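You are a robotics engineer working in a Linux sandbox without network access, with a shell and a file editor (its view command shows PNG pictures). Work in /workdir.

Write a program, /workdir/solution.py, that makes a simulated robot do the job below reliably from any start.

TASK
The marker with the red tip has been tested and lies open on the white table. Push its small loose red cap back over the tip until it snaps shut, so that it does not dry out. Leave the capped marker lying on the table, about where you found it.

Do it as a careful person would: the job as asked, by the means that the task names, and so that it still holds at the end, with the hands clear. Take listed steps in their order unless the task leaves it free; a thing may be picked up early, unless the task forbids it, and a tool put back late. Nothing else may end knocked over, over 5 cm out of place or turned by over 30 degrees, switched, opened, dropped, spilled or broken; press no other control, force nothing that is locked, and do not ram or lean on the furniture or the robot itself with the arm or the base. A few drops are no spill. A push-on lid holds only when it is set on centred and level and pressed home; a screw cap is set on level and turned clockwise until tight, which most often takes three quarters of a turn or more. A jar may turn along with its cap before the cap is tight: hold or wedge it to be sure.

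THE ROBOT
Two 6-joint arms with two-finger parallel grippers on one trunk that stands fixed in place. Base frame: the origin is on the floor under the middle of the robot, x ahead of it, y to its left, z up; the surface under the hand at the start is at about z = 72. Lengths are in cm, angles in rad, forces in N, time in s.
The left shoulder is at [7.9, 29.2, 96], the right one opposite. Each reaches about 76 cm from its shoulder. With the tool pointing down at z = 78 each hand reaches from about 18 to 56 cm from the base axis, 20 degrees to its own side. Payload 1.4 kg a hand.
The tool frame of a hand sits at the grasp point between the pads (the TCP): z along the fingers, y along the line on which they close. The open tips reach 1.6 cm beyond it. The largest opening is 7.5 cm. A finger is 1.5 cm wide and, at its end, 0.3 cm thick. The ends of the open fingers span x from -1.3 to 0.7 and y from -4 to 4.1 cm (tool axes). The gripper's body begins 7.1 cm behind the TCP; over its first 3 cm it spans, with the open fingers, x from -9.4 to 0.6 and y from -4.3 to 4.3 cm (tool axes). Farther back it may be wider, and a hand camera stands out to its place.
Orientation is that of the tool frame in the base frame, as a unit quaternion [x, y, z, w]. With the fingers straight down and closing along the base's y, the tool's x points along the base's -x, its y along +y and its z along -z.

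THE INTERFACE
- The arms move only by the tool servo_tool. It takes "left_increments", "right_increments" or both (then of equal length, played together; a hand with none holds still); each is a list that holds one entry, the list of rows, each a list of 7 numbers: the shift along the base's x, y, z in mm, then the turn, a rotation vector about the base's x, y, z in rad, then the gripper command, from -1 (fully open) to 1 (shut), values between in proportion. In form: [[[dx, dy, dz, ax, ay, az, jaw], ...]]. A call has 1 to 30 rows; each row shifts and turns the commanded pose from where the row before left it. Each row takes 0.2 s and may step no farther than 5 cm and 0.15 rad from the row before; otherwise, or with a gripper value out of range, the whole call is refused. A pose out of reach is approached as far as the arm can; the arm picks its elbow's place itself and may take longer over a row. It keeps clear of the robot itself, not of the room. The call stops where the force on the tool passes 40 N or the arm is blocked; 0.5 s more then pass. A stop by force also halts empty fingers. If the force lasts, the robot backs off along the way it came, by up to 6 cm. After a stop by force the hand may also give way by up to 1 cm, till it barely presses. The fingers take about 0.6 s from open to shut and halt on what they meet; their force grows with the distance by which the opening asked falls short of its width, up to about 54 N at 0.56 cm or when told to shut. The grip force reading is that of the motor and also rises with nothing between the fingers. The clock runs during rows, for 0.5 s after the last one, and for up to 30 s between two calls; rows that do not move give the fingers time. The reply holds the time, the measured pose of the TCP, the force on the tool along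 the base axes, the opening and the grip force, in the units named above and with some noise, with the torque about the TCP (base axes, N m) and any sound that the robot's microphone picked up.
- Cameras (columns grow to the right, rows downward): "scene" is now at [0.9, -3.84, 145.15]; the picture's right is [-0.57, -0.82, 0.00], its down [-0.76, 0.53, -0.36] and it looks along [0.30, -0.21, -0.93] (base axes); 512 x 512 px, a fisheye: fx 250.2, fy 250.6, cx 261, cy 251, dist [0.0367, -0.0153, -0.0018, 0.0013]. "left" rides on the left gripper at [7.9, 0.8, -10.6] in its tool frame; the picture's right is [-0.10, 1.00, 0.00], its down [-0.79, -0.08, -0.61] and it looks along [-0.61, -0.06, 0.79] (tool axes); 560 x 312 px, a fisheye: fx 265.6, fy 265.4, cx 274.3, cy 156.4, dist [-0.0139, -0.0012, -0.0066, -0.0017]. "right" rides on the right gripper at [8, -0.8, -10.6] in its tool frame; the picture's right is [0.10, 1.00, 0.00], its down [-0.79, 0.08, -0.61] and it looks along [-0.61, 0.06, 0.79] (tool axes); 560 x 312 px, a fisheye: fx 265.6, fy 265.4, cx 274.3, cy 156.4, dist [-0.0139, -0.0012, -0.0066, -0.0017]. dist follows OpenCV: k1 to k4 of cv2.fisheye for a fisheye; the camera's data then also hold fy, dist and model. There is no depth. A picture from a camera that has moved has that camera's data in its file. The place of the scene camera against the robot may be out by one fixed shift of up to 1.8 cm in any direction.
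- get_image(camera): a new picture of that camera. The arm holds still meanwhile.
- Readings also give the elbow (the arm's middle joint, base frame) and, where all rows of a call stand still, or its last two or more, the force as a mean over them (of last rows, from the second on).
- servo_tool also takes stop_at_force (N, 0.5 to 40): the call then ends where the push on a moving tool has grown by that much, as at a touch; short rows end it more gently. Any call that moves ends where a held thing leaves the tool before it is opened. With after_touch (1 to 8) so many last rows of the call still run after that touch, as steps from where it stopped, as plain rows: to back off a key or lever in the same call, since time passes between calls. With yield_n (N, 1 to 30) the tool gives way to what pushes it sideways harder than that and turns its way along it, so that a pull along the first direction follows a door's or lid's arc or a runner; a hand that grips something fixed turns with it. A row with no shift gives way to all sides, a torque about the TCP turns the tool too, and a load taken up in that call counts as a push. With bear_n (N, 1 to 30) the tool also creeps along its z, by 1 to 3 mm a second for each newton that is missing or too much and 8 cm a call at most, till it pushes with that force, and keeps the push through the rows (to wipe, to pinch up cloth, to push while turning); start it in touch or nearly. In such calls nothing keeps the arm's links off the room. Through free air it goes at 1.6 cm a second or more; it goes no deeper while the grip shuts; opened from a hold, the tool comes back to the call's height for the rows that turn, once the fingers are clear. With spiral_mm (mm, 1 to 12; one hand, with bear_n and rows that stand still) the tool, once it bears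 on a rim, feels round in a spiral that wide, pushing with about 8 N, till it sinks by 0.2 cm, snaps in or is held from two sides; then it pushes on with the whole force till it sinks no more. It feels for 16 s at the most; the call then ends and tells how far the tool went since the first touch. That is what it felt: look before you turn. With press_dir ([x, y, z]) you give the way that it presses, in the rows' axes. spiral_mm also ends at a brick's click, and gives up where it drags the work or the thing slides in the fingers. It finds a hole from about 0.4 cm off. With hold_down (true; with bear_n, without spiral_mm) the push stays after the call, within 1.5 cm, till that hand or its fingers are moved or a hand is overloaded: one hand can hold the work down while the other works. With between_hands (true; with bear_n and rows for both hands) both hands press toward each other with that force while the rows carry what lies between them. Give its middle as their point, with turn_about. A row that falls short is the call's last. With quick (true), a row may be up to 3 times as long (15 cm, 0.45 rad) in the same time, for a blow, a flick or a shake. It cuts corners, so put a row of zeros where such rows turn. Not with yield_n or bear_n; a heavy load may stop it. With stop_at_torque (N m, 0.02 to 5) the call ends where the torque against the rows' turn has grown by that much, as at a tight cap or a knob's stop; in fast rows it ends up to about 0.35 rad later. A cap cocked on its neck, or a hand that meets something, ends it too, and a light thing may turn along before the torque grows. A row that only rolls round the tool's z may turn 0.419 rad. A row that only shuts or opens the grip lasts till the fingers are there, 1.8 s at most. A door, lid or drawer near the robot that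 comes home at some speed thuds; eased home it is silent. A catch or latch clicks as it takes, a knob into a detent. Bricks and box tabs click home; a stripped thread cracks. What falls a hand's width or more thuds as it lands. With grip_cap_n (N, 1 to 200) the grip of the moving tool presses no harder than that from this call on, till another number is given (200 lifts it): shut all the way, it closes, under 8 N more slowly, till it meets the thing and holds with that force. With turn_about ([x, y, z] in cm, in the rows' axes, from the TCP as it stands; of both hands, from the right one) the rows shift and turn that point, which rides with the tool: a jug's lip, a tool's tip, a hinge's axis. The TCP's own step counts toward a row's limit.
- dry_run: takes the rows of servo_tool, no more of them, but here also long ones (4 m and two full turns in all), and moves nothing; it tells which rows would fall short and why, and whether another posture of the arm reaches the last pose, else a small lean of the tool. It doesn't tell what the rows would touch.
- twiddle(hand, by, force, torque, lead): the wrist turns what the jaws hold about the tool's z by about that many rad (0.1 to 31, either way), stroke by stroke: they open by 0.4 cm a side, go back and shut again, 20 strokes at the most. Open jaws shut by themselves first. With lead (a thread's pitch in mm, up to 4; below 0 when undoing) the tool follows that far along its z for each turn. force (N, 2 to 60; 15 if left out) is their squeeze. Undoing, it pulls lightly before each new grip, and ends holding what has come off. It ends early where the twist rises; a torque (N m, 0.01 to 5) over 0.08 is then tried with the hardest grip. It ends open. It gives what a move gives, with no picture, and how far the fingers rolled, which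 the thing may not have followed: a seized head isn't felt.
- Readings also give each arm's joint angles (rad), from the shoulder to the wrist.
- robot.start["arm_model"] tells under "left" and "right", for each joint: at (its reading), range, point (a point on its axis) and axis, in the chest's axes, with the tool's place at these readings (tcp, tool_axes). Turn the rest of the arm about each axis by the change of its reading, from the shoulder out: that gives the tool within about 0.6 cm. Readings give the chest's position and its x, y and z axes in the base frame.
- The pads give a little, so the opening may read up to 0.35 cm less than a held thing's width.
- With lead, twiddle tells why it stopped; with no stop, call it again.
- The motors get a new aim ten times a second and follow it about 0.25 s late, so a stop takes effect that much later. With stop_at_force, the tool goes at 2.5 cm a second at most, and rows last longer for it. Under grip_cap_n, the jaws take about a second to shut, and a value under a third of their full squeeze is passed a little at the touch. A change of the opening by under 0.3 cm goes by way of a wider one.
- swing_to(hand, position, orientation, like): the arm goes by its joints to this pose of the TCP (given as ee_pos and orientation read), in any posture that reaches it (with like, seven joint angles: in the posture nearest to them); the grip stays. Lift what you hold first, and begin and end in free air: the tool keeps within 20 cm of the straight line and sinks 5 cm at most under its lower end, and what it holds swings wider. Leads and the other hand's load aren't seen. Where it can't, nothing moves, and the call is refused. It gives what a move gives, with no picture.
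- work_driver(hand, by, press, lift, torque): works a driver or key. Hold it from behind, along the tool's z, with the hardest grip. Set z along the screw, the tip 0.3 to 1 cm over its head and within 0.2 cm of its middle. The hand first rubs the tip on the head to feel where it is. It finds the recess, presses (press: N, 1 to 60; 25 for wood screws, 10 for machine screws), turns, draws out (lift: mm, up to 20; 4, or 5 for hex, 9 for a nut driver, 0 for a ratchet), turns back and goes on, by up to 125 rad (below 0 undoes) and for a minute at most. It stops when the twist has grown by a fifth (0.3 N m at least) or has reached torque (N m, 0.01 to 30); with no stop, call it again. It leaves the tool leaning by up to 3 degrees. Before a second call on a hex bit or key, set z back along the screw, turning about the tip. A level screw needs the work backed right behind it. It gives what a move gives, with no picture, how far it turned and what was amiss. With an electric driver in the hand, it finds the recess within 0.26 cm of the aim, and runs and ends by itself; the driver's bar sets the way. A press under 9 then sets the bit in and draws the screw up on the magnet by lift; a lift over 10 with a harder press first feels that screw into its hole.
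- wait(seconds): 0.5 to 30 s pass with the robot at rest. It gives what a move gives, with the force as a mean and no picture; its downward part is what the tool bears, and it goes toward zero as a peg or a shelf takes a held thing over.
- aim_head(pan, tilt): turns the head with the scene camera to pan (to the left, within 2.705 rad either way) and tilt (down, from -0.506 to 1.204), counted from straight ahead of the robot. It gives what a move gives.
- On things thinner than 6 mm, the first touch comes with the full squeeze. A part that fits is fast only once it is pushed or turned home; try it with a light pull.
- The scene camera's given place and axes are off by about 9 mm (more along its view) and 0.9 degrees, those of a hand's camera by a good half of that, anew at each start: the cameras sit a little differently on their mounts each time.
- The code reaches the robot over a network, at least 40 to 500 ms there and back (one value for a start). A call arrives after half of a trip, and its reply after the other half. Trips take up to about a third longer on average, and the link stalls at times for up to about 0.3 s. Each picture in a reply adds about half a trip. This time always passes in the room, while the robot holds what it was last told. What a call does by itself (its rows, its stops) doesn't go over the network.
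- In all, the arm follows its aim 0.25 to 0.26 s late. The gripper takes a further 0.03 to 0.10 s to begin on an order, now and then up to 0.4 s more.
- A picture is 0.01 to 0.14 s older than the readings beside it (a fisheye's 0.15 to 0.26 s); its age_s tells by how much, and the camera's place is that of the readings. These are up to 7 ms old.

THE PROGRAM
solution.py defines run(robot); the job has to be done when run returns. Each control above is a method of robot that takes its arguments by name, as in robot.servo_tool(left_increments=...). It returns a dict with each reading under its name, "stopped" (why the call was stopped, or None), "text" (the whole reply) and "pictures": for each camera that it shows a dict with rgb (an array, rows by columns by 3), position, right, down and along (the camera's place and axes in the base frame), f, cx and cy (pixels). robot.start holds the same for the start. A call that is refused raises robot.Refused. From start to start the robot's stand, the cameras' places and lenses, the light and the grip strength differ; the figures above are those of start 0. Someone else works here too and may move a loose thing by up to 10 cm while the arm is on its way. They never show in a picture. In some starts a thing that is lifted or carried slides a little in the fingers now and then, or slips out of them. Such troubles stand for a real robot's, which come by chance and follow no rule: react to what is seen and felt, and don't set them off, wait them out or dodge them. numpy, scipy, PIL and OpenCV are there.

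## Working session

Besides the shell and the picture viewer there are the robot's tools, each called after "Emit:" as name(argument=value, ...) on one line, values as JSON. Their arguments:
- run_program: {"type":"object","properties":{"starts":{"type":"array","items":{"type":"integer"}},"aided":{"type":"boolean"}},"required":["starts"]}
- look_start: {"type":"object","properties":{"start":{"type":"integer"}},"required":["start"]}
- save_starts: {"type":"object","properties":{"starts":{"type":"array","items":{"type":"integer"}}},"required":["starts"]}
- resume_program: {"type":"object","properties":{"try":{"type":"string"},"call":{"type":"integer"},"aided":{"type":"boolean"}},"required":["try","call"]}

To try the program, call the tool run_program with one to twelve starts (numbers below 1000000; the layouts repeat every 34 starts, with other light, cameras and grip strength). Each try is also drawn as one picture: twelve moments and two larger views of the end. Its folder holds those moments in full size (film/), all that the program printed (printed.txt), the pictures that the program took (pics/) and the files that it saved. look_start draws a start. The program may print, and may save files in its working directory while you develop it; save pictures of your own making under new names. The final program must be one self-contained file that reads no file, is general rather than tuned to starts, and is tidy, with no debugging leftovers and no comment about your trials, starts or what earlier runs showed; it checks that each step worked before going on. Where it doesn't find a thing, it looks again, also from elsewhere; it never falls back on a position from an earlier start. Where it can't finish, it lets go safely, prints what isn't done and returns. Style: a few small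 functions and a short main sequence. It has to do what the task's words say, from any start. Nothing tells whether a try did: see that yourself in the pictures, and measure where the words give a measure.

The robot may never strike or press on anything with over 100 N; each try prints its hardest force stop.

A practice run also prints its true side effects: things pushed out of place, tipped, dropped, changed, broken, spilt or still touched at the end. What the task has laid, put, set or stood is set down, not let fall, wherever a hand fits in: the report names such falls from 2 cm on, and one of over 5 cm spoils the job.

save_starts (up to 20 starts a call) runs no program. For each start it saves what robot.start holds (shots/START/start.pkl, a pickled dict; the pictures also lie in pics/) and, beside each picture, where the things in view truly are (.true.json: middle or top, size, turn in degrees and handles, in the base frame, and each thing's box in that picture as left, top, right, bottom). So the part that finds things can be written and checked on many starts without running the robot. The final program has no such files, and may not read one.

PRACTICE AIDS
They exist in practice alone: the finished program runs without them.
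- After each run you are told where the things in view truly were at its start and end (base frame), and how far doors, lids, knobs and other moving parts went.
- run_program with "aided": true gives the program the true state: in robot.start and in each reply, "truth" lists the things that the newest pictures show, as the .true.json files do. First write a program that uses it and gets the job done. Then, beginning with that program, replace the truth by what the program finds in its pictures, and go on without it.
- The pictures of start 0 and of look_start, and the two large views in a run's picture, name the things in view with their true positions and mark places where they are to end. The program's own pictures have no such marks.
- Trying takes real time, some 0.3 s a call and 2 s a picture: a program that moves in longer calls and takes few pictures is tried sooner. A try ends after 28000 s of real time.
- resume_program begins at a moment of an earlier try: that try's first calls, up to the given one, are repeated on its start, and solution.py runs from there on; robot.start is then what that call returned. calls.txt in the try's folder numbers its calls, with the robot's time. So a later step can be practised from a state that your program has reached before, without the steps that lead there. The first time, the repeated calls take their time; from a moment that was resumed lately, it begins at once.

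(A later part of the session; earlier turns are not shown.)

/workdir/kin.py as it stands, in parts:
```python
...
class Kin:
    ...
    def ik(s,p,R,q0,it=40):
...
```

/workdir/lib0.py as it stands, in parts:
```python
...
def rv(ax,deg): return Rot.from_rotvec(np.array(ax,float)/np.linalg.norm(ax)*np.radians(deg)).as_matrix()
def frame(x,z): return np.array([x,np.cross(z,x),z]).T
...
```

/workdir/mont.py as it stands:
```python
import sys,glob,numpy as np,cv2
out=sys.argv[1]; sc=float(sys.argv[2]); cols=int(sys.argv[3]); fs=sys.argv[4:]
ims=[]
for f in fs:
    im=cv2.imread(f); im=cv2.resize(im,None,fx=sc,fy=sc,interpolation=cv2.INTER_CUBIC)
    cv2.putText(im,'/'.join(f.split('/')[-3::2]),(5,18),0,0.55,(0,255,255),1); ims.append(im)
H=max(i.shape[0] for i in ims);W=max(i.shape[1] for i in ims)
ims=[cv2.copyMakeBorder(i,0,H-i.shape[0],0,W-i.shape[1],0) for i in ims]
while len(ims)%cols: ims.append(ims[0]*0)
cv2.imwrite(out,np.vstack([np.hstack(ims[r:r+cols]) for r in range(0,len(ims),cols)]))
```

```bash
cd /workdir; tail -n 40 runs/006_start1/solution.py; head -c 5000 runs/006_start1/printed.txt; python3 mont.py /tmp/m.png 1 2 shots/1/pics/000_left.png shots/1/pics/000_right.png runs/006_start1/pics/017_right.png runs/006_start1/pics/027_left.png runs/006_start1/pics/031_left.png runs/006_start1/pics/032_right.png; ls shots/1 shots/1/pics
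```

```text
            p1,R1=s.pose(h)
            print(h,'to',p,'err',p1-p,Rot.from_matrix(R1@R.T).as_rotvec(degrees=True),'F',r[h+'_contact_force'],'w',r[h+'_grip_width'],r[h+'_grip_force'],r['stopped'],r['clock'])
        return r
def axis(yaw,e):
    a=np.radians(yaw);b=np.radians(e)
    u=np.array([np.cos(a)*np.cos(b),np.sin(a)*np.cos(b),np.sin(b)]);side=np.array([-np.sin(a),np.cos(a),0]);return u,side,np.cross(u,side)
def run(robot):
    A=Arms(robot)
    for t in robot.start['truth']:
        if t['name']=='marker':m=np.array(t['centre'])
        if t['name']=='marker cap' and t['tilt']==0:c=np.array(t['centre'])
    A.move('left',c+[0,0,6],DOWN,jaw=-0.2)
    A.move('left',c+[0,0,1.3],DOWN,step=1,fix=3)
    A.move('left',None,jaw=1,still=3)
    A.move('left',c+[-3,3,12],DOWN)
    g=m+[-2.1,0,0]
    A.move('right',g+[0,0,5],DOWN,jaw=-0.2)
    A.move('right',g+[0,0,0.8],DOWN,step=1,fix=3)
    A.move('right',None,jaw=1,still=3)
    A.move('right',g+[0,0,8],DOWN)
    A.pic('right'); dy=A.T['marker']['yaw']+90
    u,side,up=axis(120,30)
    nib=np.array([36,-4,74.5+13.2*u[2]])
    A.move('left',nib+(3+4)*u,frame(side,-u),fix=1)
    A.move('right',nib-4.5*u+1.0*up,frame(u,-up),fix=2)
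    A.move('left',nib+(3+1.5)*u,frame(side,-u),fix=1)
    for i in range(4):
        A.pic('left')
        um=axis(120+dy,90-A.T['marker']['tilt'])[0]; uc=axis(120,90-A.T['marker cap']['tilt'])[0]
        d=(A.T['marker']['centre']+(6.6+0.7)*um)-(A.T['marker cap']['centre']-1.7*uc)
        print('d',d)
        if np.linalg.norm(d-um*(d@um))<0.12 and abs(d@um)<0.3:break
        A.shift('left',d)
    A.pic('right')
    for i in range(16):
        A.shift('left',-0.4*um,still=2)
        A.show()
        A.pic('right');A.pic('left')
        print('  dist',(np.array(A.T['marker cap']['centre'])-A.T['marker']['centre'])@um)
    A.save()
left to [43.   4.  79.7] err [0.15 0.3  0.33] [ 0.11 -0.34 -0.23] F [-9.2, 6.8, 0.1] w 4.5 0.0 None 2.4
left to [43.  4. 75.] err [ 0.27 -0.12  0.17] [-0.34 -0.46  0.23] F [-2.9, 0.9, 1.9] w 4.5 0.0 None 4.3
left to [43.  4. 75.] err [ 0.   -0.17  0.01] [-0.11 -0.23  0.23] F [4.3, -1.9, -1.0] w 4.5 0.0 None 5.2
left to [43.  4. 75.] err [-0.21  0.06 -0.09] [0.23 0.46 0.  ] F [-6.7, 3.0, 0.7] w 4.5 0.1 None 6.1
left to [43.  4. 75.] err [-0.03 -0.18 -0.1 ] [0.11 0.   0.11] F [3.8, -1.0, 0.4] w 4.5 0.1 None 7.0
left to [42.97  3.82 74.9 ] err [-0.01  0.03  0.02] [-0.    0.11 -0.23] F [-0.2, 1.0, 0.5] w 1.55 55.1 None 8.8
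left to [40.   7.  85.7] err [ 0.05 -0.23 -0.82] [0.46 0.8  0.  ] F [7.2, -5.0, -0.9] w 1.55 55.1 None 10.3
right to [ 34.3 -10.   77.8] err [0.15 0.06 0.41] [ 0.57 -0.57 -0.11] F [-0.9, -1.9, 1.6] w 4.5 0.0 None 12.2
right to [ 34.3 -10.   73.6] err [ 0.11  0.11 -0.02] [ 0.11 -0.11  0.  ] F [0.5, -0.7, 4.3] w 4.5 0.1 None 13.8
right to [ 34.3 -10.   73.6] err [ 0.11  0.11 -0.01] [ 0.11 -0.11  0.  ] F [3.3, 1.0, 2.6] w 4.5 0.2 None 14.7
right to [ 34.3 -10.   73.6] err [-0.02 -0.03  0.01] [-0.23  0.23 -0.11] F [-0.2, -0.3, 1.8] w 4.5 0.0 None 15.6
right to [ 34.28 -10.03  73.61] err [-0.01 -0.08 -0.03] [-0.11  0.    0.  ] F [1.6, 0.9, 2.5] w 1.43 54.7 None 17.3
right to [ 34.3 -10.   80.8] err [-0.51 -0.41 -0.91] [-0.92  1.03  0.11] F [-0.8, 0.1, -3.4] w 1.43 55.6 None 18.6
   truth right [('marker', [35.9, -10.9, 79.0], -86.0, 89), ('marker cap', [39.8, 7.1, 83.6], -90.0, 2)]
left to [32.97  1.25 84.6 ] err [0.41 0.22 0.78] [-0.2  -0.83  0.71] F [0.2, -0.2, 2.7] w 1.55 54.9 None 21.5
left to [32.97  1.25 84.6 ] err [-0.08  0.16 -0.14] [0.06 0.27 0.1 ] F [-0.5, 1.2, 2.3] w 1.55 55.2 None 22.4
right to [38.2  -7.81 79.72] err [0.37 0.22 1.04] [-0.39 -1.87  0.19] F [1.8, 1.2, -0.5] w 1.43 54.8 None 24.9
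right to [38.2  -7.81 79.72] err [-0.11  0.03 -0.16] [-0.25  0.44 -0.16] F [-2.4, 0.3, 0.8] w 1.43 54.5 None 25.7
right to [38.2  -7.81 79.72] err [-0.04  0.07 -0.14] [-0.11  0.19 -0.08] F [1.6, 0.4, 0.0] w 1.43 55.7 None 26.6
left to [34.05 -0.62 83.35] err [-0.48 -0.01 -0.26] [ 0.13  0.83 -0.61] F [-2.7, 2.8, 2.6] w 1.55 55.0 None 27.5
left to [34.05 -0.62 83.35] err [ 0.09 -0.1   0.11] [-0.32 -0.32 -0.03] F [-0.5, 0.7, 1.8] w 1.55 55.2 None 28.4
   truth left [('marker', [39.0, -9.2, 78.0], -142.0, 61), ('marker cap', [34.5, -1.3, 82.6], -61.0, 59)]
d [ 0.2  -1.34 -0.19]
   truth left [('marker', [39.0, -9.2, 78.0], -142.0, 61), ('marker cap', [34.8, -2.3, 82.3], -61.0, 59)]
d [-0.1  -0.34  0.11]
   truth left [('marker', [39.0, -9.2, 78.0], -142.0, 61), ('marker cap', [34.7, -2.7, 82.4], -61.0, 59)]
d [0.   0.06 0.01]
   truth right [('marker', [39.0, -9.2, 78.0], -142.0, 61), ('marker cap', [34.7, -2.7, 82.4], -61.0, 59)]
    left [34.41, -2.54, 83.12] [0.621, 0.531, 0.0, 2.485, -0.888, 1.204, 1.346] F [-1.8, 1.8, 2.9] [-0.03, 0.04, -0.04] w 1.55 54.9
    right [38.15, -7.78, 79.56] [0.297, 0.799, 0.0, 1.665, 0.81, 1.063, 1.314] F [0.8, 0.1, 0.9] [-0.05, -0.01, -0.02] w 1.43 54.9
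   truth right [('marker', [39.0, -9.2, 78.0], -142.0, 61), ('marker cap', [34.9, -3.0, 82.3], -61.0, 59)]
   truth left [('marker', [39.0, -9.2, 78.0], -142.0, 61), ('marker cap', [34.9, -3.0, 82.3], -61.0, 59)]
  dist 8.585488127555108
    left [34.58, -2.92, 82.99] [0.627, 0.543, 0.0, 2.47, -0.89, 1.21, 1.349] F [-0.8, 1.0, 2.2] [0.0, 0.0, -0.02] w 1.55 54.8
    right [38.15, -7.78, 79.56] [0.297, 0.799, 0.0, 1.665, 0.81, 1.063, 1.314] F [0.7, 0.1, -0.1] [-0.05, 0.01, -0.02] w 1.43 55.4
   truth right [('marker', [39.0, -9.2, 78.0], -142.0, 60), ('marker cap', [35.1, -3.4, 82.1], -61.0, 59)]
   truth left [('marker', [39.0, -9.2, 78.0], -142.0, 60), ('marker cap', [35.1, -3.4, 82.1], -61.0, 59)]
  dist 8.100672937245976
    left [34.89, -3.18, 82.84] [0.628, 0.557, 0.0, 2.454, -0.89, 1.211, 1.351] F [-1.5, 2.0, 1.6] [-0.02, -0.02, -0.06] w 1.55 54.9
    right [38.15, -7.79, 79.55] [0.297, 0.799, 0.0, 1.665, 0.808, 1.063, 1.314] F [-0.3, 0.5, 0.0] [-0.08, 0.02, -0.04] w 1.42 55.1
   truth right [('marker', [39.0, -9.2, 78.0], -142.0, 60), ('marker cap', [35.4, -3.6, 82.0], -61.0, 59)]
   truth left [('marker', [39.0, -9.2, 78.0], -142.0, 60), ('marker cap', [35.4, -3.6, 82.0], -61.0, 59)]
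  dist 7.7604491153978135
    left [35.02, -3.43, 82.65] [0.632, 0.569, 0.0, 2.442, -0.89, 1.213, 1.353] F [-1.9, 2.1, 2.7] [0.0, 0.03, -0.01] w 1.55 55.7
    right [38.14, -7.79, 79.55] [0.297, 0.799, 0.0, 1.665, 0.808, 1.063, 1.314] F [0.7, -0.1, -0.3] [-0.07, 0.02, -0.03] w 1.42 55.4
   truth right [('marker', [39.0, -9.2, 78.0], -142.0, 60), ('marker cap', [35.5, -3.9, 81.8], -61.0, 59)]
   truth left [('marker', [39.0, -9.2, 78.0], -142.0, 60), ('marker cap', [35.5, -3.9, 81.8], -61.0, 59)]
  dist 7.397051298327049
    left [35.17, -3.73, 82.48] [0.637, 0.583, 0.0, 2.428, -0.89, 1.216, 1.354] F [-1.6, 1.9, 2.3] [0.03, -0.01, -0.07] w 1.55 55.0
    right [38.15, -7.8, 79.53] [0.297, 0.799, 0.0, 1.665, 0.808, 1.063, 1.314] F shots/1:
pics
start.pkl

shots/1/pics:
000_left.json
000_left.png
000_left.true.json
000_right.json
000_right.png
000_right.true.json
000_scene.json
000_scene.png
000_scene.true.json
```

View /tmp/m.png

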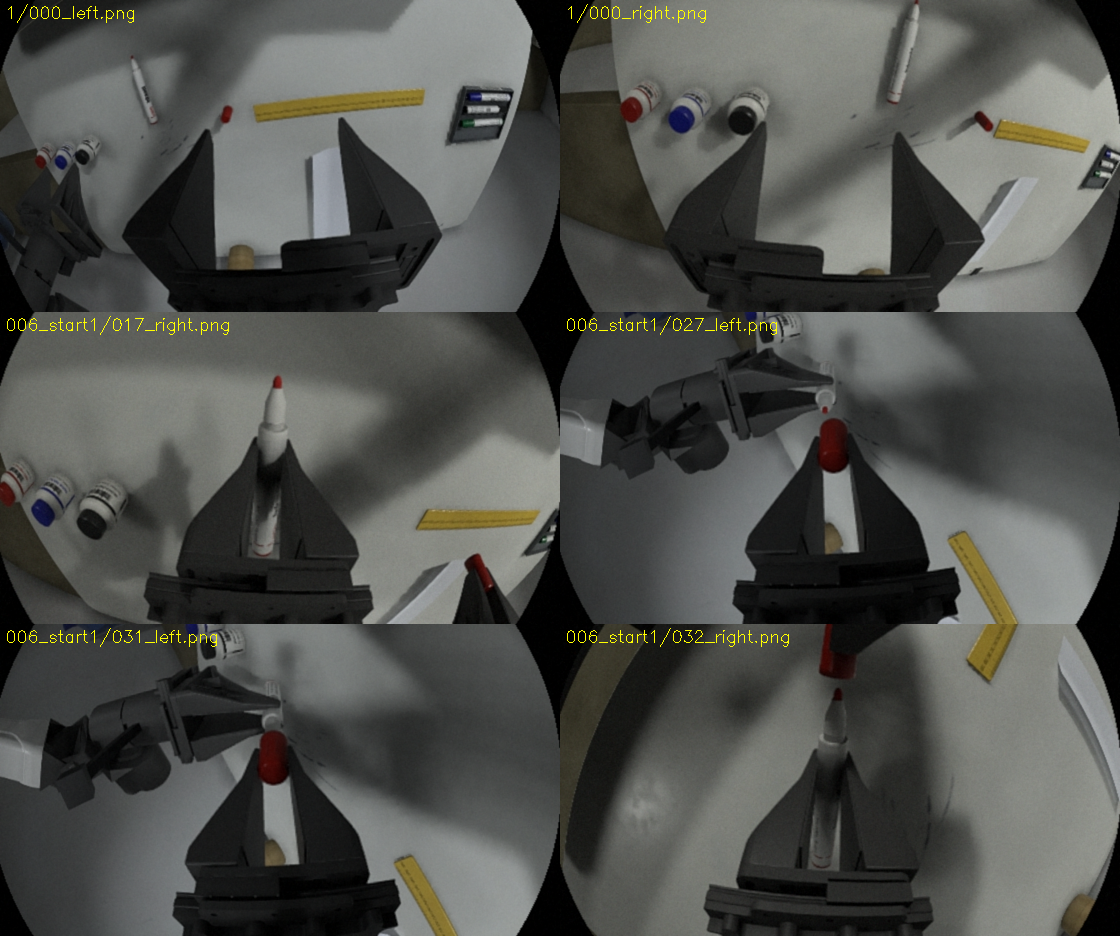

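View /workdir/start0/pics/000_scene.png

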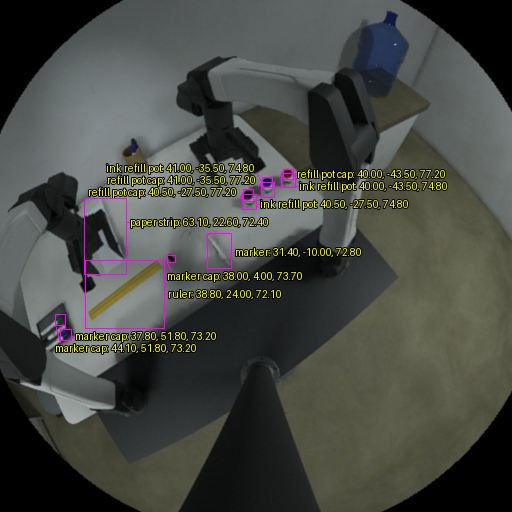

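```bash
cd /workdir; cat > an6.py <<'E'
import pickle,numpy as np
from kin import *
from lib0 import frame,rv
np.set_printoptions(precision=2,suppress=True,linewidth=200)
s=pickle.load(open('shots/1/start.pkl','rb'))
K={h:Kin(s,h) for h in('left','right')}
print(K['left'].rng)
def axis(yaw,e):
    a=np.radians(yaw);b=np.radians(e)
    u=np.array([np.cos(a)*np.cos(b),np.sin(a)*np.cos(b),np.sin(b)]);side=np.array([-np.sin(a),np.cos(a),0]);return u,side,np.cross(u,side)
for th in (0,20,35,60,90):
  for yaw in (90,105,120):
    for el in (15,25):
        u,side,up=axis(yaw,el); nib=np.array([38,-4,74.2+13.2*u[2]])
        R=frame(side,-u)@rv([0,1,0],-th)
        q,e=K['left'].ik(nib+4*u,R,[0.6,0.5,2.4,-0.8,1.2,1.3],80)
        q2,e2=K['right'].ik(nib-4.5*u+up,frame(u,-up),[0.3,0.8,1.6,0.8,1,1.3],80)
        print(th,yaw,el,'L',q,round(e,2),'R',q2,round(e2,2), 'm',R.T@-u)
print('reach')
for rho in (36,42,48,52,56,60):
    for th in (0,20,30,40):
        d=np.array([np.cos(-.6),np.sin(-.6),0]); p=np.array([7.9,29.2,75])+rho*d
        R=frame(-d,np.array([0,0,-1.]))@rv([0,1,0],-th)
        q,e=K['left'].ik(p,R,K['left'].at,80); q2,e2=K['left'].ik(p+[0,0,6],R,K['left'].at,80)
        print(rho,th,q,round(e,2),round(e2,2),R[:,2]@d)
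for i in range(0,34,3):
    s=pickle.load(open(f'shots/{i}/start.pkl','rb')); print(i,s['left_ee_pos'],s['right_ee_pos'],s['chest position'],s['head pan, tilt'])
E
python3 an6.py; ls runs/006_start1/film
```

```text
[[-2.58  3.02]
 [-1.54  2.06]
 [ 0.03  3.05]
 [-1.54  1.54]
 [ 0.03  3.11]
 [-2.06  2.06]]
0 90 15 L [ 0.37  0.97  2.03 -0.8   0.45  0.98] 0.0 R [0.38 0.58 2.05 0.41 1.33 1.96] 0.0 m [0. 0. 1.]
0 90 25 L [ 0.4   0.77  2.01 -0.33  0.58  0.78] 0.0 R [0.32 0.56 2.1  0.33 1.16 1.92] 0.0 m [0. 0. 1.]
0 105 15 L [ 0.41  0.97  2.28 -1.27  0.72  1.26] 0.0 R [0.36 0.69 1.85 0.58 1.31 1.67] 0.0 m [-0.  0.  1.]
0 105 25 L [ 0.44  0.7   2.29 -0.79  0.81  1.11] 0.0 R [0.3  0.69 1.85 0.58 1.13 1.61] 0.0 m [-0.  0.  1.]
0 120 15 L [ 0.51  1.    2.45 -1.54  1.06  1.42] 1.04 R [0.36 0.8  1.62 0.76 1.31 1.4 ] 0.0 m [-0. -0.  1.]
0 120 25 L [ 0.53  0.68  2.48 -1.09  1.11  1.34] 0.0 R [0.31 0.84 1.57 0.83 1.15 1.33] 0.0 m [-0.  0.  1.]
20 90 15 L [ 0.42  0.98  2.3  -1.37  0.81  1.24] 0.0 R [0.38 0.58 2.05 0.41 1.33 1.96] 0.0 m [0.34 0.   0.94]
20 90 25 L [ 0.45  0.7   2.34 -0.94  0.91  1.07] 0.0 R [0.32 0.56 2.1  0.33 1.16 1.92] 0.0 m [0.34 0.   0.94]
20 105 15 L [ 0.53  1.    2.47 -1.54  1.16  1.37] 2.86 R [0.36 0.69 1.85 0.58 1.31 1.67] 0.0 m [0.34 0.   0.94]
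20 105 25 L [ 0.56  0.68  2.51 -1.18  1.23  1.26] 0.0 R [0.3  0.69 1.85 0.58 1.13 1.61] 0.0 m [0.34 0.   0.94]
20 120 15 L [ 0.7   1.02  2.59 -1.54  1.58  1.48] 8.15 R [0.36 0.8  1.62 0.76 1.31 1.4 ] 0.0 m [ 0.34 -0.    0.94]
20 120 25 L [ 0.71  0.67  2.61 -1.3   1.61  1.43] 0.0 R [0.31 0.84 1.57 0.83 1.15 1.33] 0.0 m [0.34 0.   0.94]
35 90 15 L [ 0.51  1.02  2.44 -1.54  1.15  1.32] 3.5 R [0.38 0.58 2.05 0.41 1.33 1.96] 0.0 m [0.57 0.   0.82]
35 90 25 L [ 0.54  0.72  2.5  -1.27  1.22  1.18] 0.0 R [0.32 0.56 2.1  0.33 1.16 1.92] 0.0 m [0.57 0.   0.82]
35 105 15 L [ 0.67  1.04  2.58 -1.54  1.56  1.42] 9.31 R [0.36 0.69 1.85 0.58 1.31 1.67] 0.0 m [0.57 0.   0.82]
35 105 25 L [ 0.69  0.71  2.6  -1.39  1.61  1.32] 0.0 R [0.3  0.69 1.85 0.58 1.13 1.61] 0.0 m [0.57 0.   0.82]
35 120 15 L [ 0.86  1.04  2.6  -1.54  2.01  1.52] 9.44 R [0.36 0.8  1.62 0.76 1.31 1.4 ] 0.0 m [ 0.57 -0.    0.82]
35 120 25 L [ 0.87  0.7   2.61 -1.34  2.02  1.49] 0.0 R [0.31 0.84 1.57 0.83 1.15 1.33] 0.0 m [0.57 0.   0.82]
60 90 15 L [ 0.75  1.1   2.61 -1.54  1.81  1.37] 15.11 R [0.38 0.58 2.05 0.41 1.33 1.96] 0.0 m [0.87 0.   0.5 ]
60 90 25 L [ 0.77  0.85  2.59 -1.54  1.86  1.25] 3.53 R [0.32 0.56 2.1  0.33 1.16 1.92] 0.0 m [0.87 0.   0.5 ]
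60 105 15 L [ 0.94  1.1   2.56 -1.54  2.26  1.45] 11.74 R [0.36 0.69 1.85 0.58 1.31 1.67] 0.0 m [0.87 0.   0.5 ]
60 105 25 L [ 0.95  0.83  2.56 -1.54  2.28  1.37] 0.09 R [0.3  0.69 1.85 0.58 1.13 1.61] 0.0 m [0.87 0.   0.5 ]
60 120 15 L [ 1.1   1.06  2.41 -1.54  2.67  1.6 ] 2.11 R [0.36 0.8  1.62 0.76 1.31 1.4 ] 0.0 m [ 0.87 -0.    0.5 ]
60 120 25 L [ 1.1   0.77  2.46 -1.18  2.66  1.61] 0.0 R [0.31 0.84 1.57 0.83 1.15 1.33] 0.0 m [0.87 0.   0.5 ]
90 90 15 L [ 1.04  1.21  2.43 -1.54  2.61  1.31] 14.99 R [0.38 0.58 2.05 0.41 1.33 1.96] 0.0 m [1. 0. 0.]
90 90 25 L [ 1.04  1.06  2.46 -1.54  2.61  1.14] 11.34 R [0.32 0.56 2.1  0.33 1.16 1.92] 0.0 m [1. 0. 0.]
90 105 15 L [ 1.14  1.21  2.22 -1.54  2.98  1.32] 7.83 R [0.36 0.69 1.85 0.58 1.31 1.67] 0.0 m [1. 0. 0.]
90 105 25 L [ 1.15  1.07  2.27 -1.54  2.98  1.14] 5.52 R [0.3  0.69 1.85 0.58 1.13 1.61] 0.0 m [1. 0. 0.]
90 120 15 L [1.18 1.36 1.22 1.54 3.11 2.06] 36.26 R [0.36 0.8  1.62 0.76 1.31 1.4 ] 0.0 m [ 1. -0.  0.]
90 120 25 L [1.18 1.31 1.2  1.54 3.11 2.06] 31.27 R [0.31 0.84 1.57 0.83 1.15 1.33] 0.0 m [1. 0. 0.]
reach
36 0 [ 0.59  0.85  1.58  0.72  1.57 -0.01] 0.0 0.0 0.0
36 20 [ 0.59  0.6   2.04  0.15  1.57 -0.01] 0.0 0.0 0.3420201433256687
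36 30 [ 0.59  0.53  2.24 -0.16  1.56 -0.01] 0.0 0.0 0.49999999999999994
36 40 [ 0.59  0.52  2.42 -0.49  1.56 -0.01] 0.0 0.0 0.6427876096865395
42 0 [ 0.59  1.07  1.14  0.94  1.57 -0.01] 0.0 0.0 0.0
42 20 [ 0.59  0.77  1.72  0.3   1.57 -0.01] 0.0 0.0 0.3420201433256687
42 30 [ 0.59  0.68  1.95 -0.02  1.57 -0.01] 0.0 0.0 0.49999999999999994
42 40 [ 0.59  0.64  2.15 -0.34  1.56 -0.01] 0.0 0.0 0.6427876096865395
48 0 [ 0.59  1.6   0.06  1.47  1.57 -0.01] 0.86 1.35 0.0
48 20 [ 0.59  0.97  1.34  0.49  1.57 -0.01] 0.0 0.0 0.3420201433256687
48 30 [ 0.59  0.85  1.62  0.15  1.57 -0.01] 0.0 0.0 0.49999999999999994
48 40 [ 0.59  0.79  1.84 -0.19  1.56 -0.01] 0.0 0.0 0.6427876096865395
52 0 [ 0.59  1.61  0.03  1.46  1.57 -0.01] 4.26 4.94 0.0
52 20 [ 0.59  1.14  0.99  0.66  1.57 -0.01] 0.0 0.0 0.3420201433256687
52 30 [ 0.59  0.98  1.35  0.28  1.57 -0.01] 0.0 0.0 0.49999999999999994
52 40 [ 0.59  0.9   1.61 -0.07  1.57 -0.01] 0.0 0.0 0.6427876096865395
56 0 [ 0.59  1.4   0.47  1.2   1.57 -0.01] 7.5 8.44 0.0
56 20 [ 0.59  1.56  0.14  1.09  1.57 -0.01] 0.38 0.91 0.3420201433256687
56 30 [ 0.59  1.15  1.01  0.45  1.57 -0.01] 0.0 0.0 0.49999999999999994
56 40 [ 0.59  1.03  1.35  0.07  1.57 -0.01] 0.0 0.0 0.6427876096865395
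60 0 [ 0.59  1.43  0.41  1.22  1.57 -0.  ] 11.3 11.78 0.0
60 20 [ 0.59  1.62  0.03  1.11  1.57 -0.01] 3.83 4.5 0.3420201433256687
60 30 [ 0.59  1.51  0.29  0.81  1.57 -0.01] 0.16 0.92 0.49999999999999994
60 40 [ 0.59  1.2   1.    0.25  1.57 -0.01] 0.0 0.0 0.6427876096865395
0 [35.81, 16.32, 94.53] [33.76, -20.35, 98.61] [0.01, 0.03, 95.97] [-0.609, 1.201]
3 [30.67, 13.47, 101.07] [34.73, -18.64, 94.23] [0.02, 0.0, 96.01] [-0.103, 0.958]
6 [32.12, 8.53, 91.12] [29.07, -16.42, 101.78] [-0.01, 0.0, 95.99] [-0.922, 1.201]
9 [31.0, 12.46, 97.76] [30.86, -12.82, 100.63] [-0.01, -0.0, 96.0] [0.14, 0.817]
12 [31.32, 11.87, 97.91] [33.08, -21.48, 91.0] [-0.01, 0.01, 95.99] [0.257, 1.063]
15 [32.11, 8.59, 93.58] [34.01, -20.01, 97.62] [0.0, -0.01, 96.02] [0.618, 1.201]
18 [32.77, 5.57, 91.19] [31.34, -23.9, 98.39] [0.01, 0.02, 96.0] [-0.525, 1.201]
21 [37.07, 13.88, 91.11] [35.24, -17.46, 95.11] [0.01, -0.01, 96.01] [0.67, 0.894]
24 [25.97, 8.74, 100.77] [38.44, -19.8, 91.05] [-0.02, 0.01, 96.01] [-0.143, 0.988]
27 [31.89, 10.15, 93.34] [30.11, -14.3, 97.27] [-0.0, 0.0, 96.0] [0.297, 1.201]
30 [36.59, 14.96, 94.22] [28.99, -16.42, 100.99] [-0.0, 0.01, 96.0] [-0.763, 0.787]
33 [36.55, 14.86, 94.3] [31.01, -12.46, 96.8] [-0.01, -0.01, 96.01] [-0.351, 1.201]
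00_0s.png
01_5s.png
02_10s.png
03_16s.png
04_22s.png
05_27s.png
06_38s.png
07_43s.png
08_49s.png
09_54s.png
10_59s.png
11_60s.png
```

View /workdir/runs/006_start1/film.png

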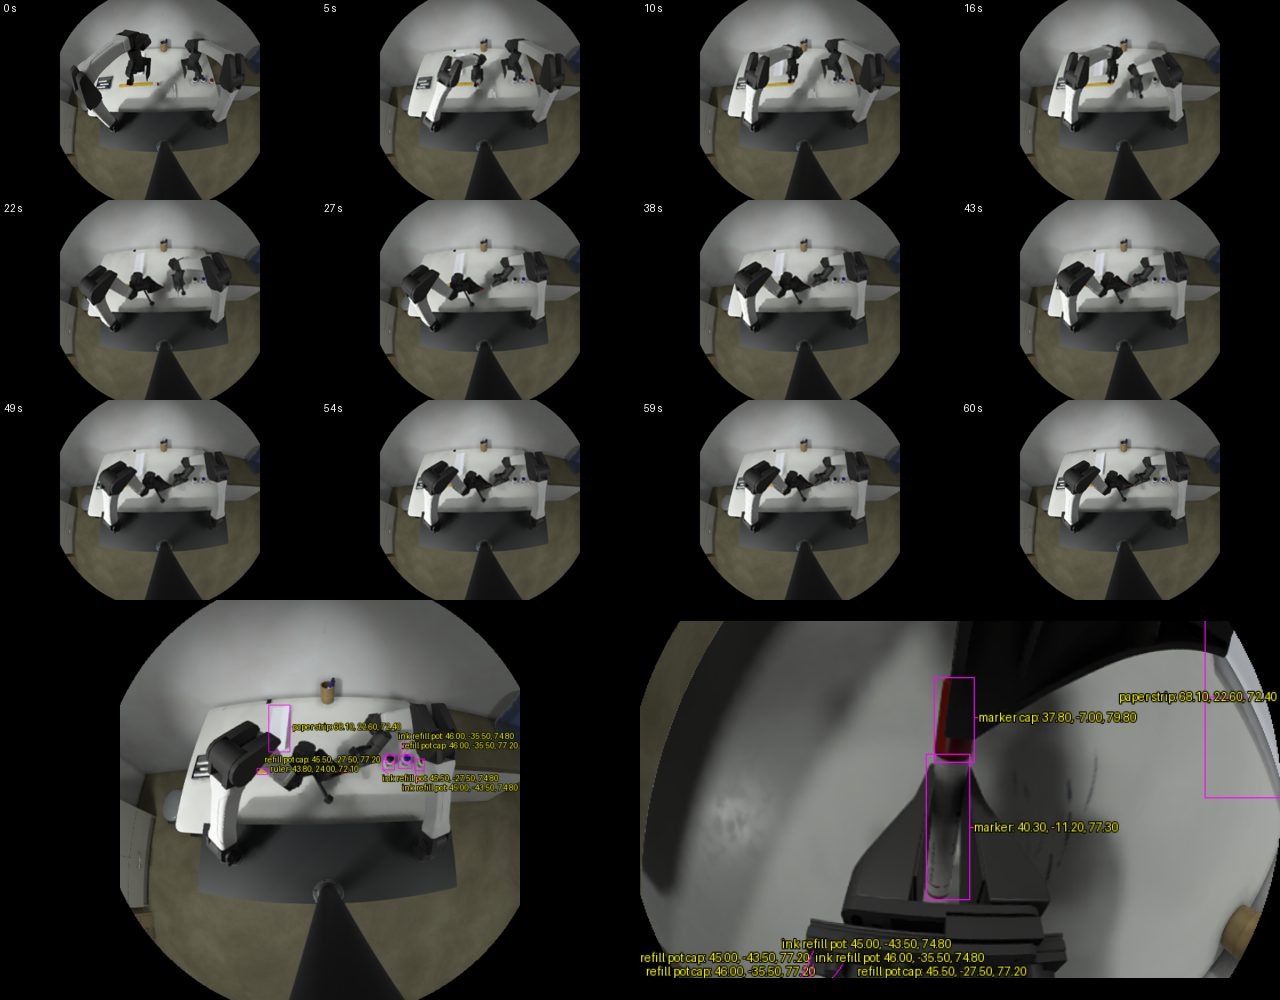

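```bash
cd /workdir; cat > aided1.py <<'E'
import numpy as np, cv2, pickle
from scipy.spatial.transform import Rotation as Rot
np.set_printoptions(precision=2,suppress=True,linewidth=200)
UP=np.array([0,0,1.])
SHOULDER={'left':np.array([7.9,29.2,96]),'right':np.array([7.9,-29.2,96])}
def unit(v): return np.asarray(v,float)/np.linalg.norm(v)
def flat(v): return unit([v[0],v[1],0])
def frame(x,z,tilt=0): return np.array([x,np.cross(z,x),z]).T@Rot.from_euler('y',-tilt,degrees=True).as_matrix()
def axis(yaw,e):
    a=np.radians(yaw);b=np.radians(e)
    u=np.array([np.cos(a)*np.cos(b),np.sin(a)*np.cos(b),np.sin(b)]);side=np.array([-np.sin(a),np.cos(a),0]);return u,side,np.cross(u,side)
class Bot:
    def __init__(s,robot):
        s.r=robot; s.last=robot.start; s.log=[dict(robot.start,tag='start')]; s.jaw={'left':-1,'right':-1}; s.T={}; s.heard=[]
        s.take(robot.start)
    def take(s,r):
        for t in r.get('truth',[]):
            if t['name']=='marker': s.T['m']=t
            if t['name']=='marker cap' and t['centre'][1]<35 and t['centre'][0]<70: s.T['c']=t
    def pose(s,h): return np.array(s.last[h+'_ee_pos']),Rot.from_quat(s.last[h+'_orientation']).as_matrix()
    def shift(s,steps,speed=3.0,still=0,**kw):
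        n=int(max(max(1,np.ceil(np.linalg.norm(d[:3])/speed),np.ceil(np.linalg.norm(d[3:])/0.13)) for d in steps.values()))
        rows={h+'_increments':[[[*map(float,d[:3]*10/n),*map(float,d[3:]/n),s.jaw[h]]]*n+[[0]*6+[s.jaw[h]]]*still] for h,d in steps.items()}
        s.last=r=s.r.servo_tool(**rows,**kw)
        s.log.append(dict(r,steps=steps))
        ex=[l for l in r['text'].split('\n') if not l.startswith(('left_','right_','clock','chest','head','left joints','right joints'))]
        if ex: print('     ',ex); s.heard+=ex
    def error(s,h,p,R):
        p0,R0=s.pose(h); return np.r_[p-p0,Rot.from_matrix(R@R0.T).as_rotvec()]
    def move(s,fix=0,speed=3.0,**goals):
        for i in range(1+fix):
            e={h:s.error(h,*g) for h,g in goals.items()}
            if i: e={h:d for h,d in e.items() if np.linalg.norm(d[:3])>0.12}
            if not e: break
            s.shift(e,speed)
        for h,g in goals.items():
            print(' ',h,'to',g[0],'err',-s.error(h,*g)*[1,1,1,57,57,57],'F',s.last[h+'_contact_force'],'w',s.last[h+'_grip_width'],s.last['clock'])
    def grip(s,h,jaw,**kw):
        s.jaw[h]=jaw; s.shift({h:np.zeros(6)},still=3,**kw); print('  grip',h,s.last[h+'_grip_width'],s.last[h+'_grip_force'])
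    def pic(s,c,tag):
        r=dict(s.r.get_image(camera=c)); r['state']=s.last; r['tag']=tag; r['cam']=c; s.take(r); r['T']=dict(s.T); s.log.append(r)
        print(len(s.log)-1,tag,c,[(k,t['centre'],t['yaw'],t['tilt']) for k,t in s.T.items()])
def main(B):
    X=np.array([1.,0,0])
    B.move(right=(np.array([30,-12,88.]),frame(-X,-UP,-15)),left=(np.array([36,10,88.]),frame(-X,-UP,-10)))
    B.pic('right','survey');B.pic('left','survey')
    B.move(left=(np.array([30,18,88.]),frame(-X,-UP)))
    def mk():
        t=B.T['m']; d=axis(t['yaw']-90,0)[0]; return np.array(t['centre'])+2.1*d,frame(d,-UP)
    for i in range(3):
        g,R=mk(); B.move(right=(g+7*UP+R[:,0],R)); B.pic('right','mhover')
        if np.linalg.norm(mk()[0]-g)>0.5: continue
        B.jaw['right']=-0.1
        B.move(right=(g+2.5*UP,R),fix=1,speed=1.5); B.pic('right','mnear')
        if np.linalg.norm(mk()[0]-g)<0.5: break
    B.move(right=(g+1.1*UP,R),fix=1,speed=1)
    B.shift({'right':np.zeros(6)},still=5,bear_n=2); print('  touch',B.pose('right')[0],B.last['right_contact_force'])
    B.pic('right','mopen')
    B.grip('right',1); home=B.pose('right'); B.pic('right','mgrip')
    B.move(right=(home[0]+4*UP,home[1]),speed=1.5); B.pic('right','mlift')
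    u,side,up=axis(105,25); nib=np.array([38,-4,74.8+13.2*u[2]])
    hold=(nib-4.5*u+0.8*up,frame(u,-up))
    B.move(right=(hold[0]+[-2,-8,1.5],hold[1]))
    def cp():
        c=np.array(B.T['c']['centre']); out=flat(c-SHOULDER['left']); rho=(c-SHOULDER['left'])@out
        th=np.clip(20+(rho-50)*2.5,20,40)
        return c+1.1*UP,frame(-out,-UP,th),th
    for i in range(3):
        g,R,th=cp(); B.jaw['left']=-1; B.move(left=(g-7*R[:,2],R)); B.pic('left','chover')
        if np.linalg.norm(cp()[0]-g)>0.5: continue
        B.jaw['left']=-0.1
        B.move(left=(g-3*R[:,2],R),fix=1,speed=1.5); B.pic('left','cnear')
        if np.linalg.norm(cp()[0]-g)<0.5: break
    B.move(left=(g,R),fix=2,speed=1); B.pic('left','copen')
    B.grip('left',1); B.pic('left','cgrip')
    B.move(left=(g+5*UP,R),speed=1.5); B.pic('left','clift')
    RL=frame(side,-u,th)
    B.move(left=(nib+(2.8+4)*u,RL),fix=1)
    B.move(right=hold,fix=1)
    B.move(left=(nib+(2.8+2)*u,RL),fix=1,speed=1)
    for i in range(4):
        B.pic('left','align');B.pic('right','align')
        m,c=B.T['m'],B.T['c']
        um=axis(m['yaw']-90,90-m['tilt'])[0]; uc=axis(105,90-c['tilt'])[0]
        d=(m['centre']+(6.6+1.0)*um)-(c['centre']-1.7*uc)
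        print('d',d,'um',um)
        if np.linalg.norm(d-um*(d@um))<0.15 and abs(d@um)<0.4:break
        if np.linalg.norm(d)>4: return
        B.shift({'left':np.r_[d,0,0,0]},1)
    p,R=B.pose('left')
    for i in range(1,5):
        B.shift({'left':B.error('left',p-0.45*i*um,R)},0.25)
    B.pic('right','entered')
    B.heard=[]
    for i in range(8):
        B.shift({'left':np.r_[-0.6*um,0,0,0]},0.2)
        print('  push',(B.pose('left')[0]-B.pose('right')[0])@um,np.array(B.last['left_contact_force'])@um,np.array(B.last['right_contact_force'])@um)
        if any('snap' in x for x in B.heard): print('SNAP',i);break
    B.pic('right','pushed');B.pic('left','pushed')
    B.shift({'left':np.r_[0.8*um,0,0,0]},0.3)
    B.grip('left',0)
    p,R=B.pose('left'); B.move(left=(p+6*u,R)); B.pic('right','free')
    B.move(left=(np.array([30,18,88.]),frame(-X,-UP)))
    B.move(right=(home[0]+4*UP,home[1]),fix=1)
    B.move(right=(home[0]+0.5*UP,home[1]),speed=1)
    B.shift({'right':np.zeros(6)},still=5,bear_n=2)
    B.grip('right',-0.1)
    B.move(right=(home[0]+8*UP+home[1][:,0],home[1]),speed=1.5); B.pic('right','done')
def run(robot):
    B=Bot(robot)
    try: main(B)
    finally: pickle.dump(B.log,open('log.pkl','wb'))
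E
cp aided1.py solution.py
```

```text
(no output)
```

Emit:
run_program(starts=[0,2], aided=true)

```text
start 0: the program crashed; ended at 8 s after 9 calls; force stops 0; side effects: none; picture: runs/008_start0/film.png
truly, at the start (base frame, cm): marker middle [31.4, -10.0, 72.8], turned -90.0 degrees; refill pot cap middle [40.5, -27.5, 77.2], turned -2.0 degrees; ruler middle [38.8, 24.0, 72.1], turned -88.0 degrees; marker cap middle [38.0, 4.0, 73.7], turned -90.0 degrees; ink refill pot middle [40.5, -27.5, 74.8], turned -2.0 degrees; refill pot cap middle [41.0, -35.5, 77.2], turned -16.0 degrees; ink refill pot middle [41.0, -35.5, 74.8], turned -16.0 degrees; refill pot cap middle [40.0, -43.5, 77.2], turned -32.0 degrees; ink refill pot middle [40.0, -43.5, 74.8], turned -32.0 degrees; paper strip middle [63.1, 22.6, 72.4], its own corners [[48.2, 27.2, 72.0], [48.3, 17.9, 73.8], [78.0, 18.2, 73.3], [77.9, 27.6, 72.0]], 100% lying open; marker cap middle [37.8, 51.8, 73.2], turned 178.0 degrees; marker cap middle [44.1, 51.8, 73.2], turned 2.0 degrees
truly, at the end (base frame, cm): marker middle [31.4, -10.0, 72.8], turned -90.0 degrees; marker cap middle [38.0, 4.0, 73.7], turned -90.0 degrees; ruler middle [38.8, 24.0, 72.1], turned -88.0 degrees; refill pot cap middle [40.5, -27.5, 77.2], turned -2.0 degrees; ink refill pot middle [40.5, -27.5, 74.8], turned -2.0 degrees; paper strip middle [63.1, 22.6, 72.4], its own corners [[48.2, 27.2, 72.0], [48.3, 17.9, 73.8], [78.0, 18.2, 73.3], [77.9, 27.6, 72.0]], 100% lying open; marker cap middle [37.8, 51.8, 73.2], turned 178.0 degrees; refill pot cap middle [41.0, -35.5, 77.2], turned -16.0 degrees; marker cap middle [44.1, 51.8, 73.2], turned 2.0 degrees; ink refill pot middle [41.0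, -35.5, 74.8], turned -16.0 degrees; marker middle [40.8, 56.7, 73.1], turned -2.0 degrees; marker middle [37.8, 57.3, 73.1], turned 178.0 degrees; tray of untested markers middle [42.5, 57.0, 72.7], turned -90.0 degrees
  right to [ 30. -12.  88.] err [ 0.02  0.08  0.35  0.13 -0.75  0.1 ] F [-3.3, -3.7, 0.7] w 7.5 1.8
  left to [36. 10. 88.] err [ 0.04  0.45  0.17  0.32 -0.13 -0.26] F [-5.1, 4.0, 0.1] w 7.5 1.8
2 survey right [('m', [31.4, -10.0, 72.8], -90.0, 90), ('c', [38.0, 4.0, 73.7], -90.0, 0)]
3 survey left [('m', [31.4, -10.0, 72.8], -90.0, 90), ('c', [38.0, 4.0, 73.7], -90.0, 0)]
  left to [30. 18. 88.] err [ 0.21 -0.76 -0.28 -0.46  0.46  0.34] F [5.6, -3.8, -0.4] w 7.5 4.2
  right to [ 28.3 -10.   79.8] err [ 0.17  0.08 -0.44 -0.    1.03 -0.23] F [3.5, 1.0, 0.2] w 7.5 5.5
6 mhover right [('m', [37.8, 57.3, 73.1], 178.0, 90), ('c', [38.0, 4.0, 73.7], -90.0, 0)]
      ['right hand out of reach, approached as far as the arm can: row 5 (row 5: the arm would meet the other arm; short by 1.0 cm and 0.017 rad)']
  right to [37.91 60.4  80.1 ] err [ -7.63 -56.77  -0.07   0.43   0.08  73.67] F [-0.4, -0.2, -0.5] w 7.5 7.7
8 mhover right [('m', [37.8, 57.3, 73.1], 178.0, 90), ('c', [38.0, 4.0, 73.7], -90.0, 0)]
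Traceback (most recent call last):
  File "solution.py", line 111, in run
    try: main(B)
         ~~~~^^^
  File "solution.py", line 54, in main
    B.move(right=(g+2.5*UP,R),fix=1,speed=1.5); B.pic('right','mnear')
    ~~~~~~^^^^^^^^^^^^^^^^^^^^^^^^^^^^^^^^^^^^
  File "solution.py", line 35, in move
    s.shift(e,speed)
    ~~~~~~~^^^^^^^^^
  File "solution.py", line 24, in shift
    s.last=r=s.r.servo_tool(**rows,**kw)
             ~~~~~~~~~~~~~~^^^^^^^^^^^^^
Refused: the rows must be a list of 1 to 30 entries

start 2: the program crashed; ended at 9 s after 9 calls; force stops 0; side effects: none; picture: runs/008_start2/film.png
truly, at the start (base frame, cm): marker middle [36.4, -15.0, 72.8], turned -90.0 degrees; refill pot cap middle [45.5, -32.5, 77.2], turned -2.0 degrees; ink refill pot middle [45.5, -32.5, 74.8], turned -2.0 degrees; refill pot cap middle [46.0, -40.5, 77.2], turned -16.0 degrees; marker cap middle [43.0, -1.0, 73.7], turned -90.0 degrees; ink refill pot middle [46.0, -40.5, 74.8], turned -16.0 degrees; refill pot cap middle [45.0, -48.5, 77.2], turned -32.0 degrees; ruler middle [43.8, 19.0, 72.1], turned -88.0 degrees; ink refill pot middle [45.0, -48.5, 74.8], turned -32.0 degrees
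truly, at the end (base frame, cm): marker middle [36.4, -15.0, 72.8], turned -90.0 degrees; marker cap middle [43.0, -1.0, 73.7], turned -90.0 degrees; ruler middle [43.8, 19.0, 72.1], turned -88.0 degrees; marker cap middle [42.8, 46.8, 73.2], turned 178.0 degrees; marker cap middle [49.1, 46.8, 73.2], turned 2.0 degrees; refill pot cap middle [45.5, -32.5, 77.2], turned -2.0 degrees; marker middle [45.8, 51.7, 73.1], turned -2.0 degrees; paper strip middle [68.1, 17.6, 72.4], its own corners [[53.2, 22.2, 72.0], [53.3, 12.9, 73.8], [83.0, 13.2, 73.3], [82.9, 22.6, 72.0]], 100% lying open; ink refill pot middle [45.5, -32.5, 74.8], turned -2.0 degrees; marker middle [42.8, 52.3, 73.1], turned 178.0 degrees; tray of untested markers middle [47.5, 52.0, 72.7], turned -90.0 degrees; marker middle [49.1, 52.3, 73.1], turned 2.0 degrees; marker cap middle [45.8, 57.2, 73.2], turned -2.0 degrees
  right to [ 30. -12.  88.] err [-0.02 -0.35  0.11  0.13 -0.52  0.1 ] F [-5.9, -3.7, -0.6] w 7.5 1.7
  left to [36. 10. 88.] err [-0.17  0.04  0.33  0.25 -0.36  0.21] F [-7.8, 4.1, 0.0] w 7.5 1.7
2 survey right [('m', [45.8, 51.7, 73.1], -2.0, 90), ('c', [43.0, -1.0, 73.7], -90.0, 0)]
3 survey left [('m', [45.8, 51.7, 73.1], -2.0, 90), ('c', [43.0, -1.0, 73.7], -90.0, 0)]
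  left to [30. 18. 88.] err [ 0.21 -0.33 -0.44 -0.34  0.68  0.11] F [4.9, -2.8, 0.5] w 7.5 4.3
      ['right hand out of reach, approached as far as the arm can: row 6 (row 6: joint 4 at its end (1 is at the shoulder); short by 2.0 cm and 0.052 rad)']
  right to [45.69 48.6  80.1 ] err [-11.79 -45.84   6.59  -7.8    8.77 -66.48] F [5.5, 5.2, 1.2] w 7.5 6.5
6 mhover right [('m', [49.1, 52.3, 73.1], 2.0, 90), ('c', [43.0, -1.0, 73.7], -90.0, 0)]
      ['right hand out of reach, approached as far as the arm can: row 1 (row 1: joint 4 at its end (1 is at the shoulder); short by 2.6 cm and 0.07 rad)']
  right to [49.21 49.2  80.1 ] err [-15.39 -46.29   6.11  -8.24   8.63 -69.86] F [4.5, 2.9, 0.5] w 7.5 8.0
8 mhover right [('m', [49.1, 52.3, 73.1], 2.0, 90), ('c', [43.0, -1.0, 73.7], -90.0, 0)]
Traceback (most recent call last):
  File "solution.py", line 111, in run
    try: main(B)
         ~~~~^^^
  File "solution.py", line 54, in main
    B.move(right=(g+2.5*UP,R),fix=1,speed=1.5); B.pic('right','mnear')
    ~~~~~~^^^^^^^^^^^^^^^^^^^^^^^^^^^^^^^^^^^^
  File "solution.py", line 35, in move
    s.shift(e,speed)
    ~~~~~~~^^^^^^^^^
  File "solution.py", line 24, in shift
    s.last=r=s.r.servo_tool(**rows,**kw)
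             ~~~~~~~~~~~~~~^^^^^^^^^^^^^
Refused: the rows must be a list of 1 to 30 entries
```

```bash
cd /workdir; sed -i "s/if t\['name'\]=='marker': s.T/if t['name']=='marker' and t['centre'][1]<35 and t['centre'][0]<70: s.T/" aided1.py; grep -n "s.T\['m'\]" aided1.py; cp aided1.py solution.py
```

```text
18:            if t['name']=='marker' and t['centre'][1]<35 and t['centre'][0]<70: s.T['m']=t
```

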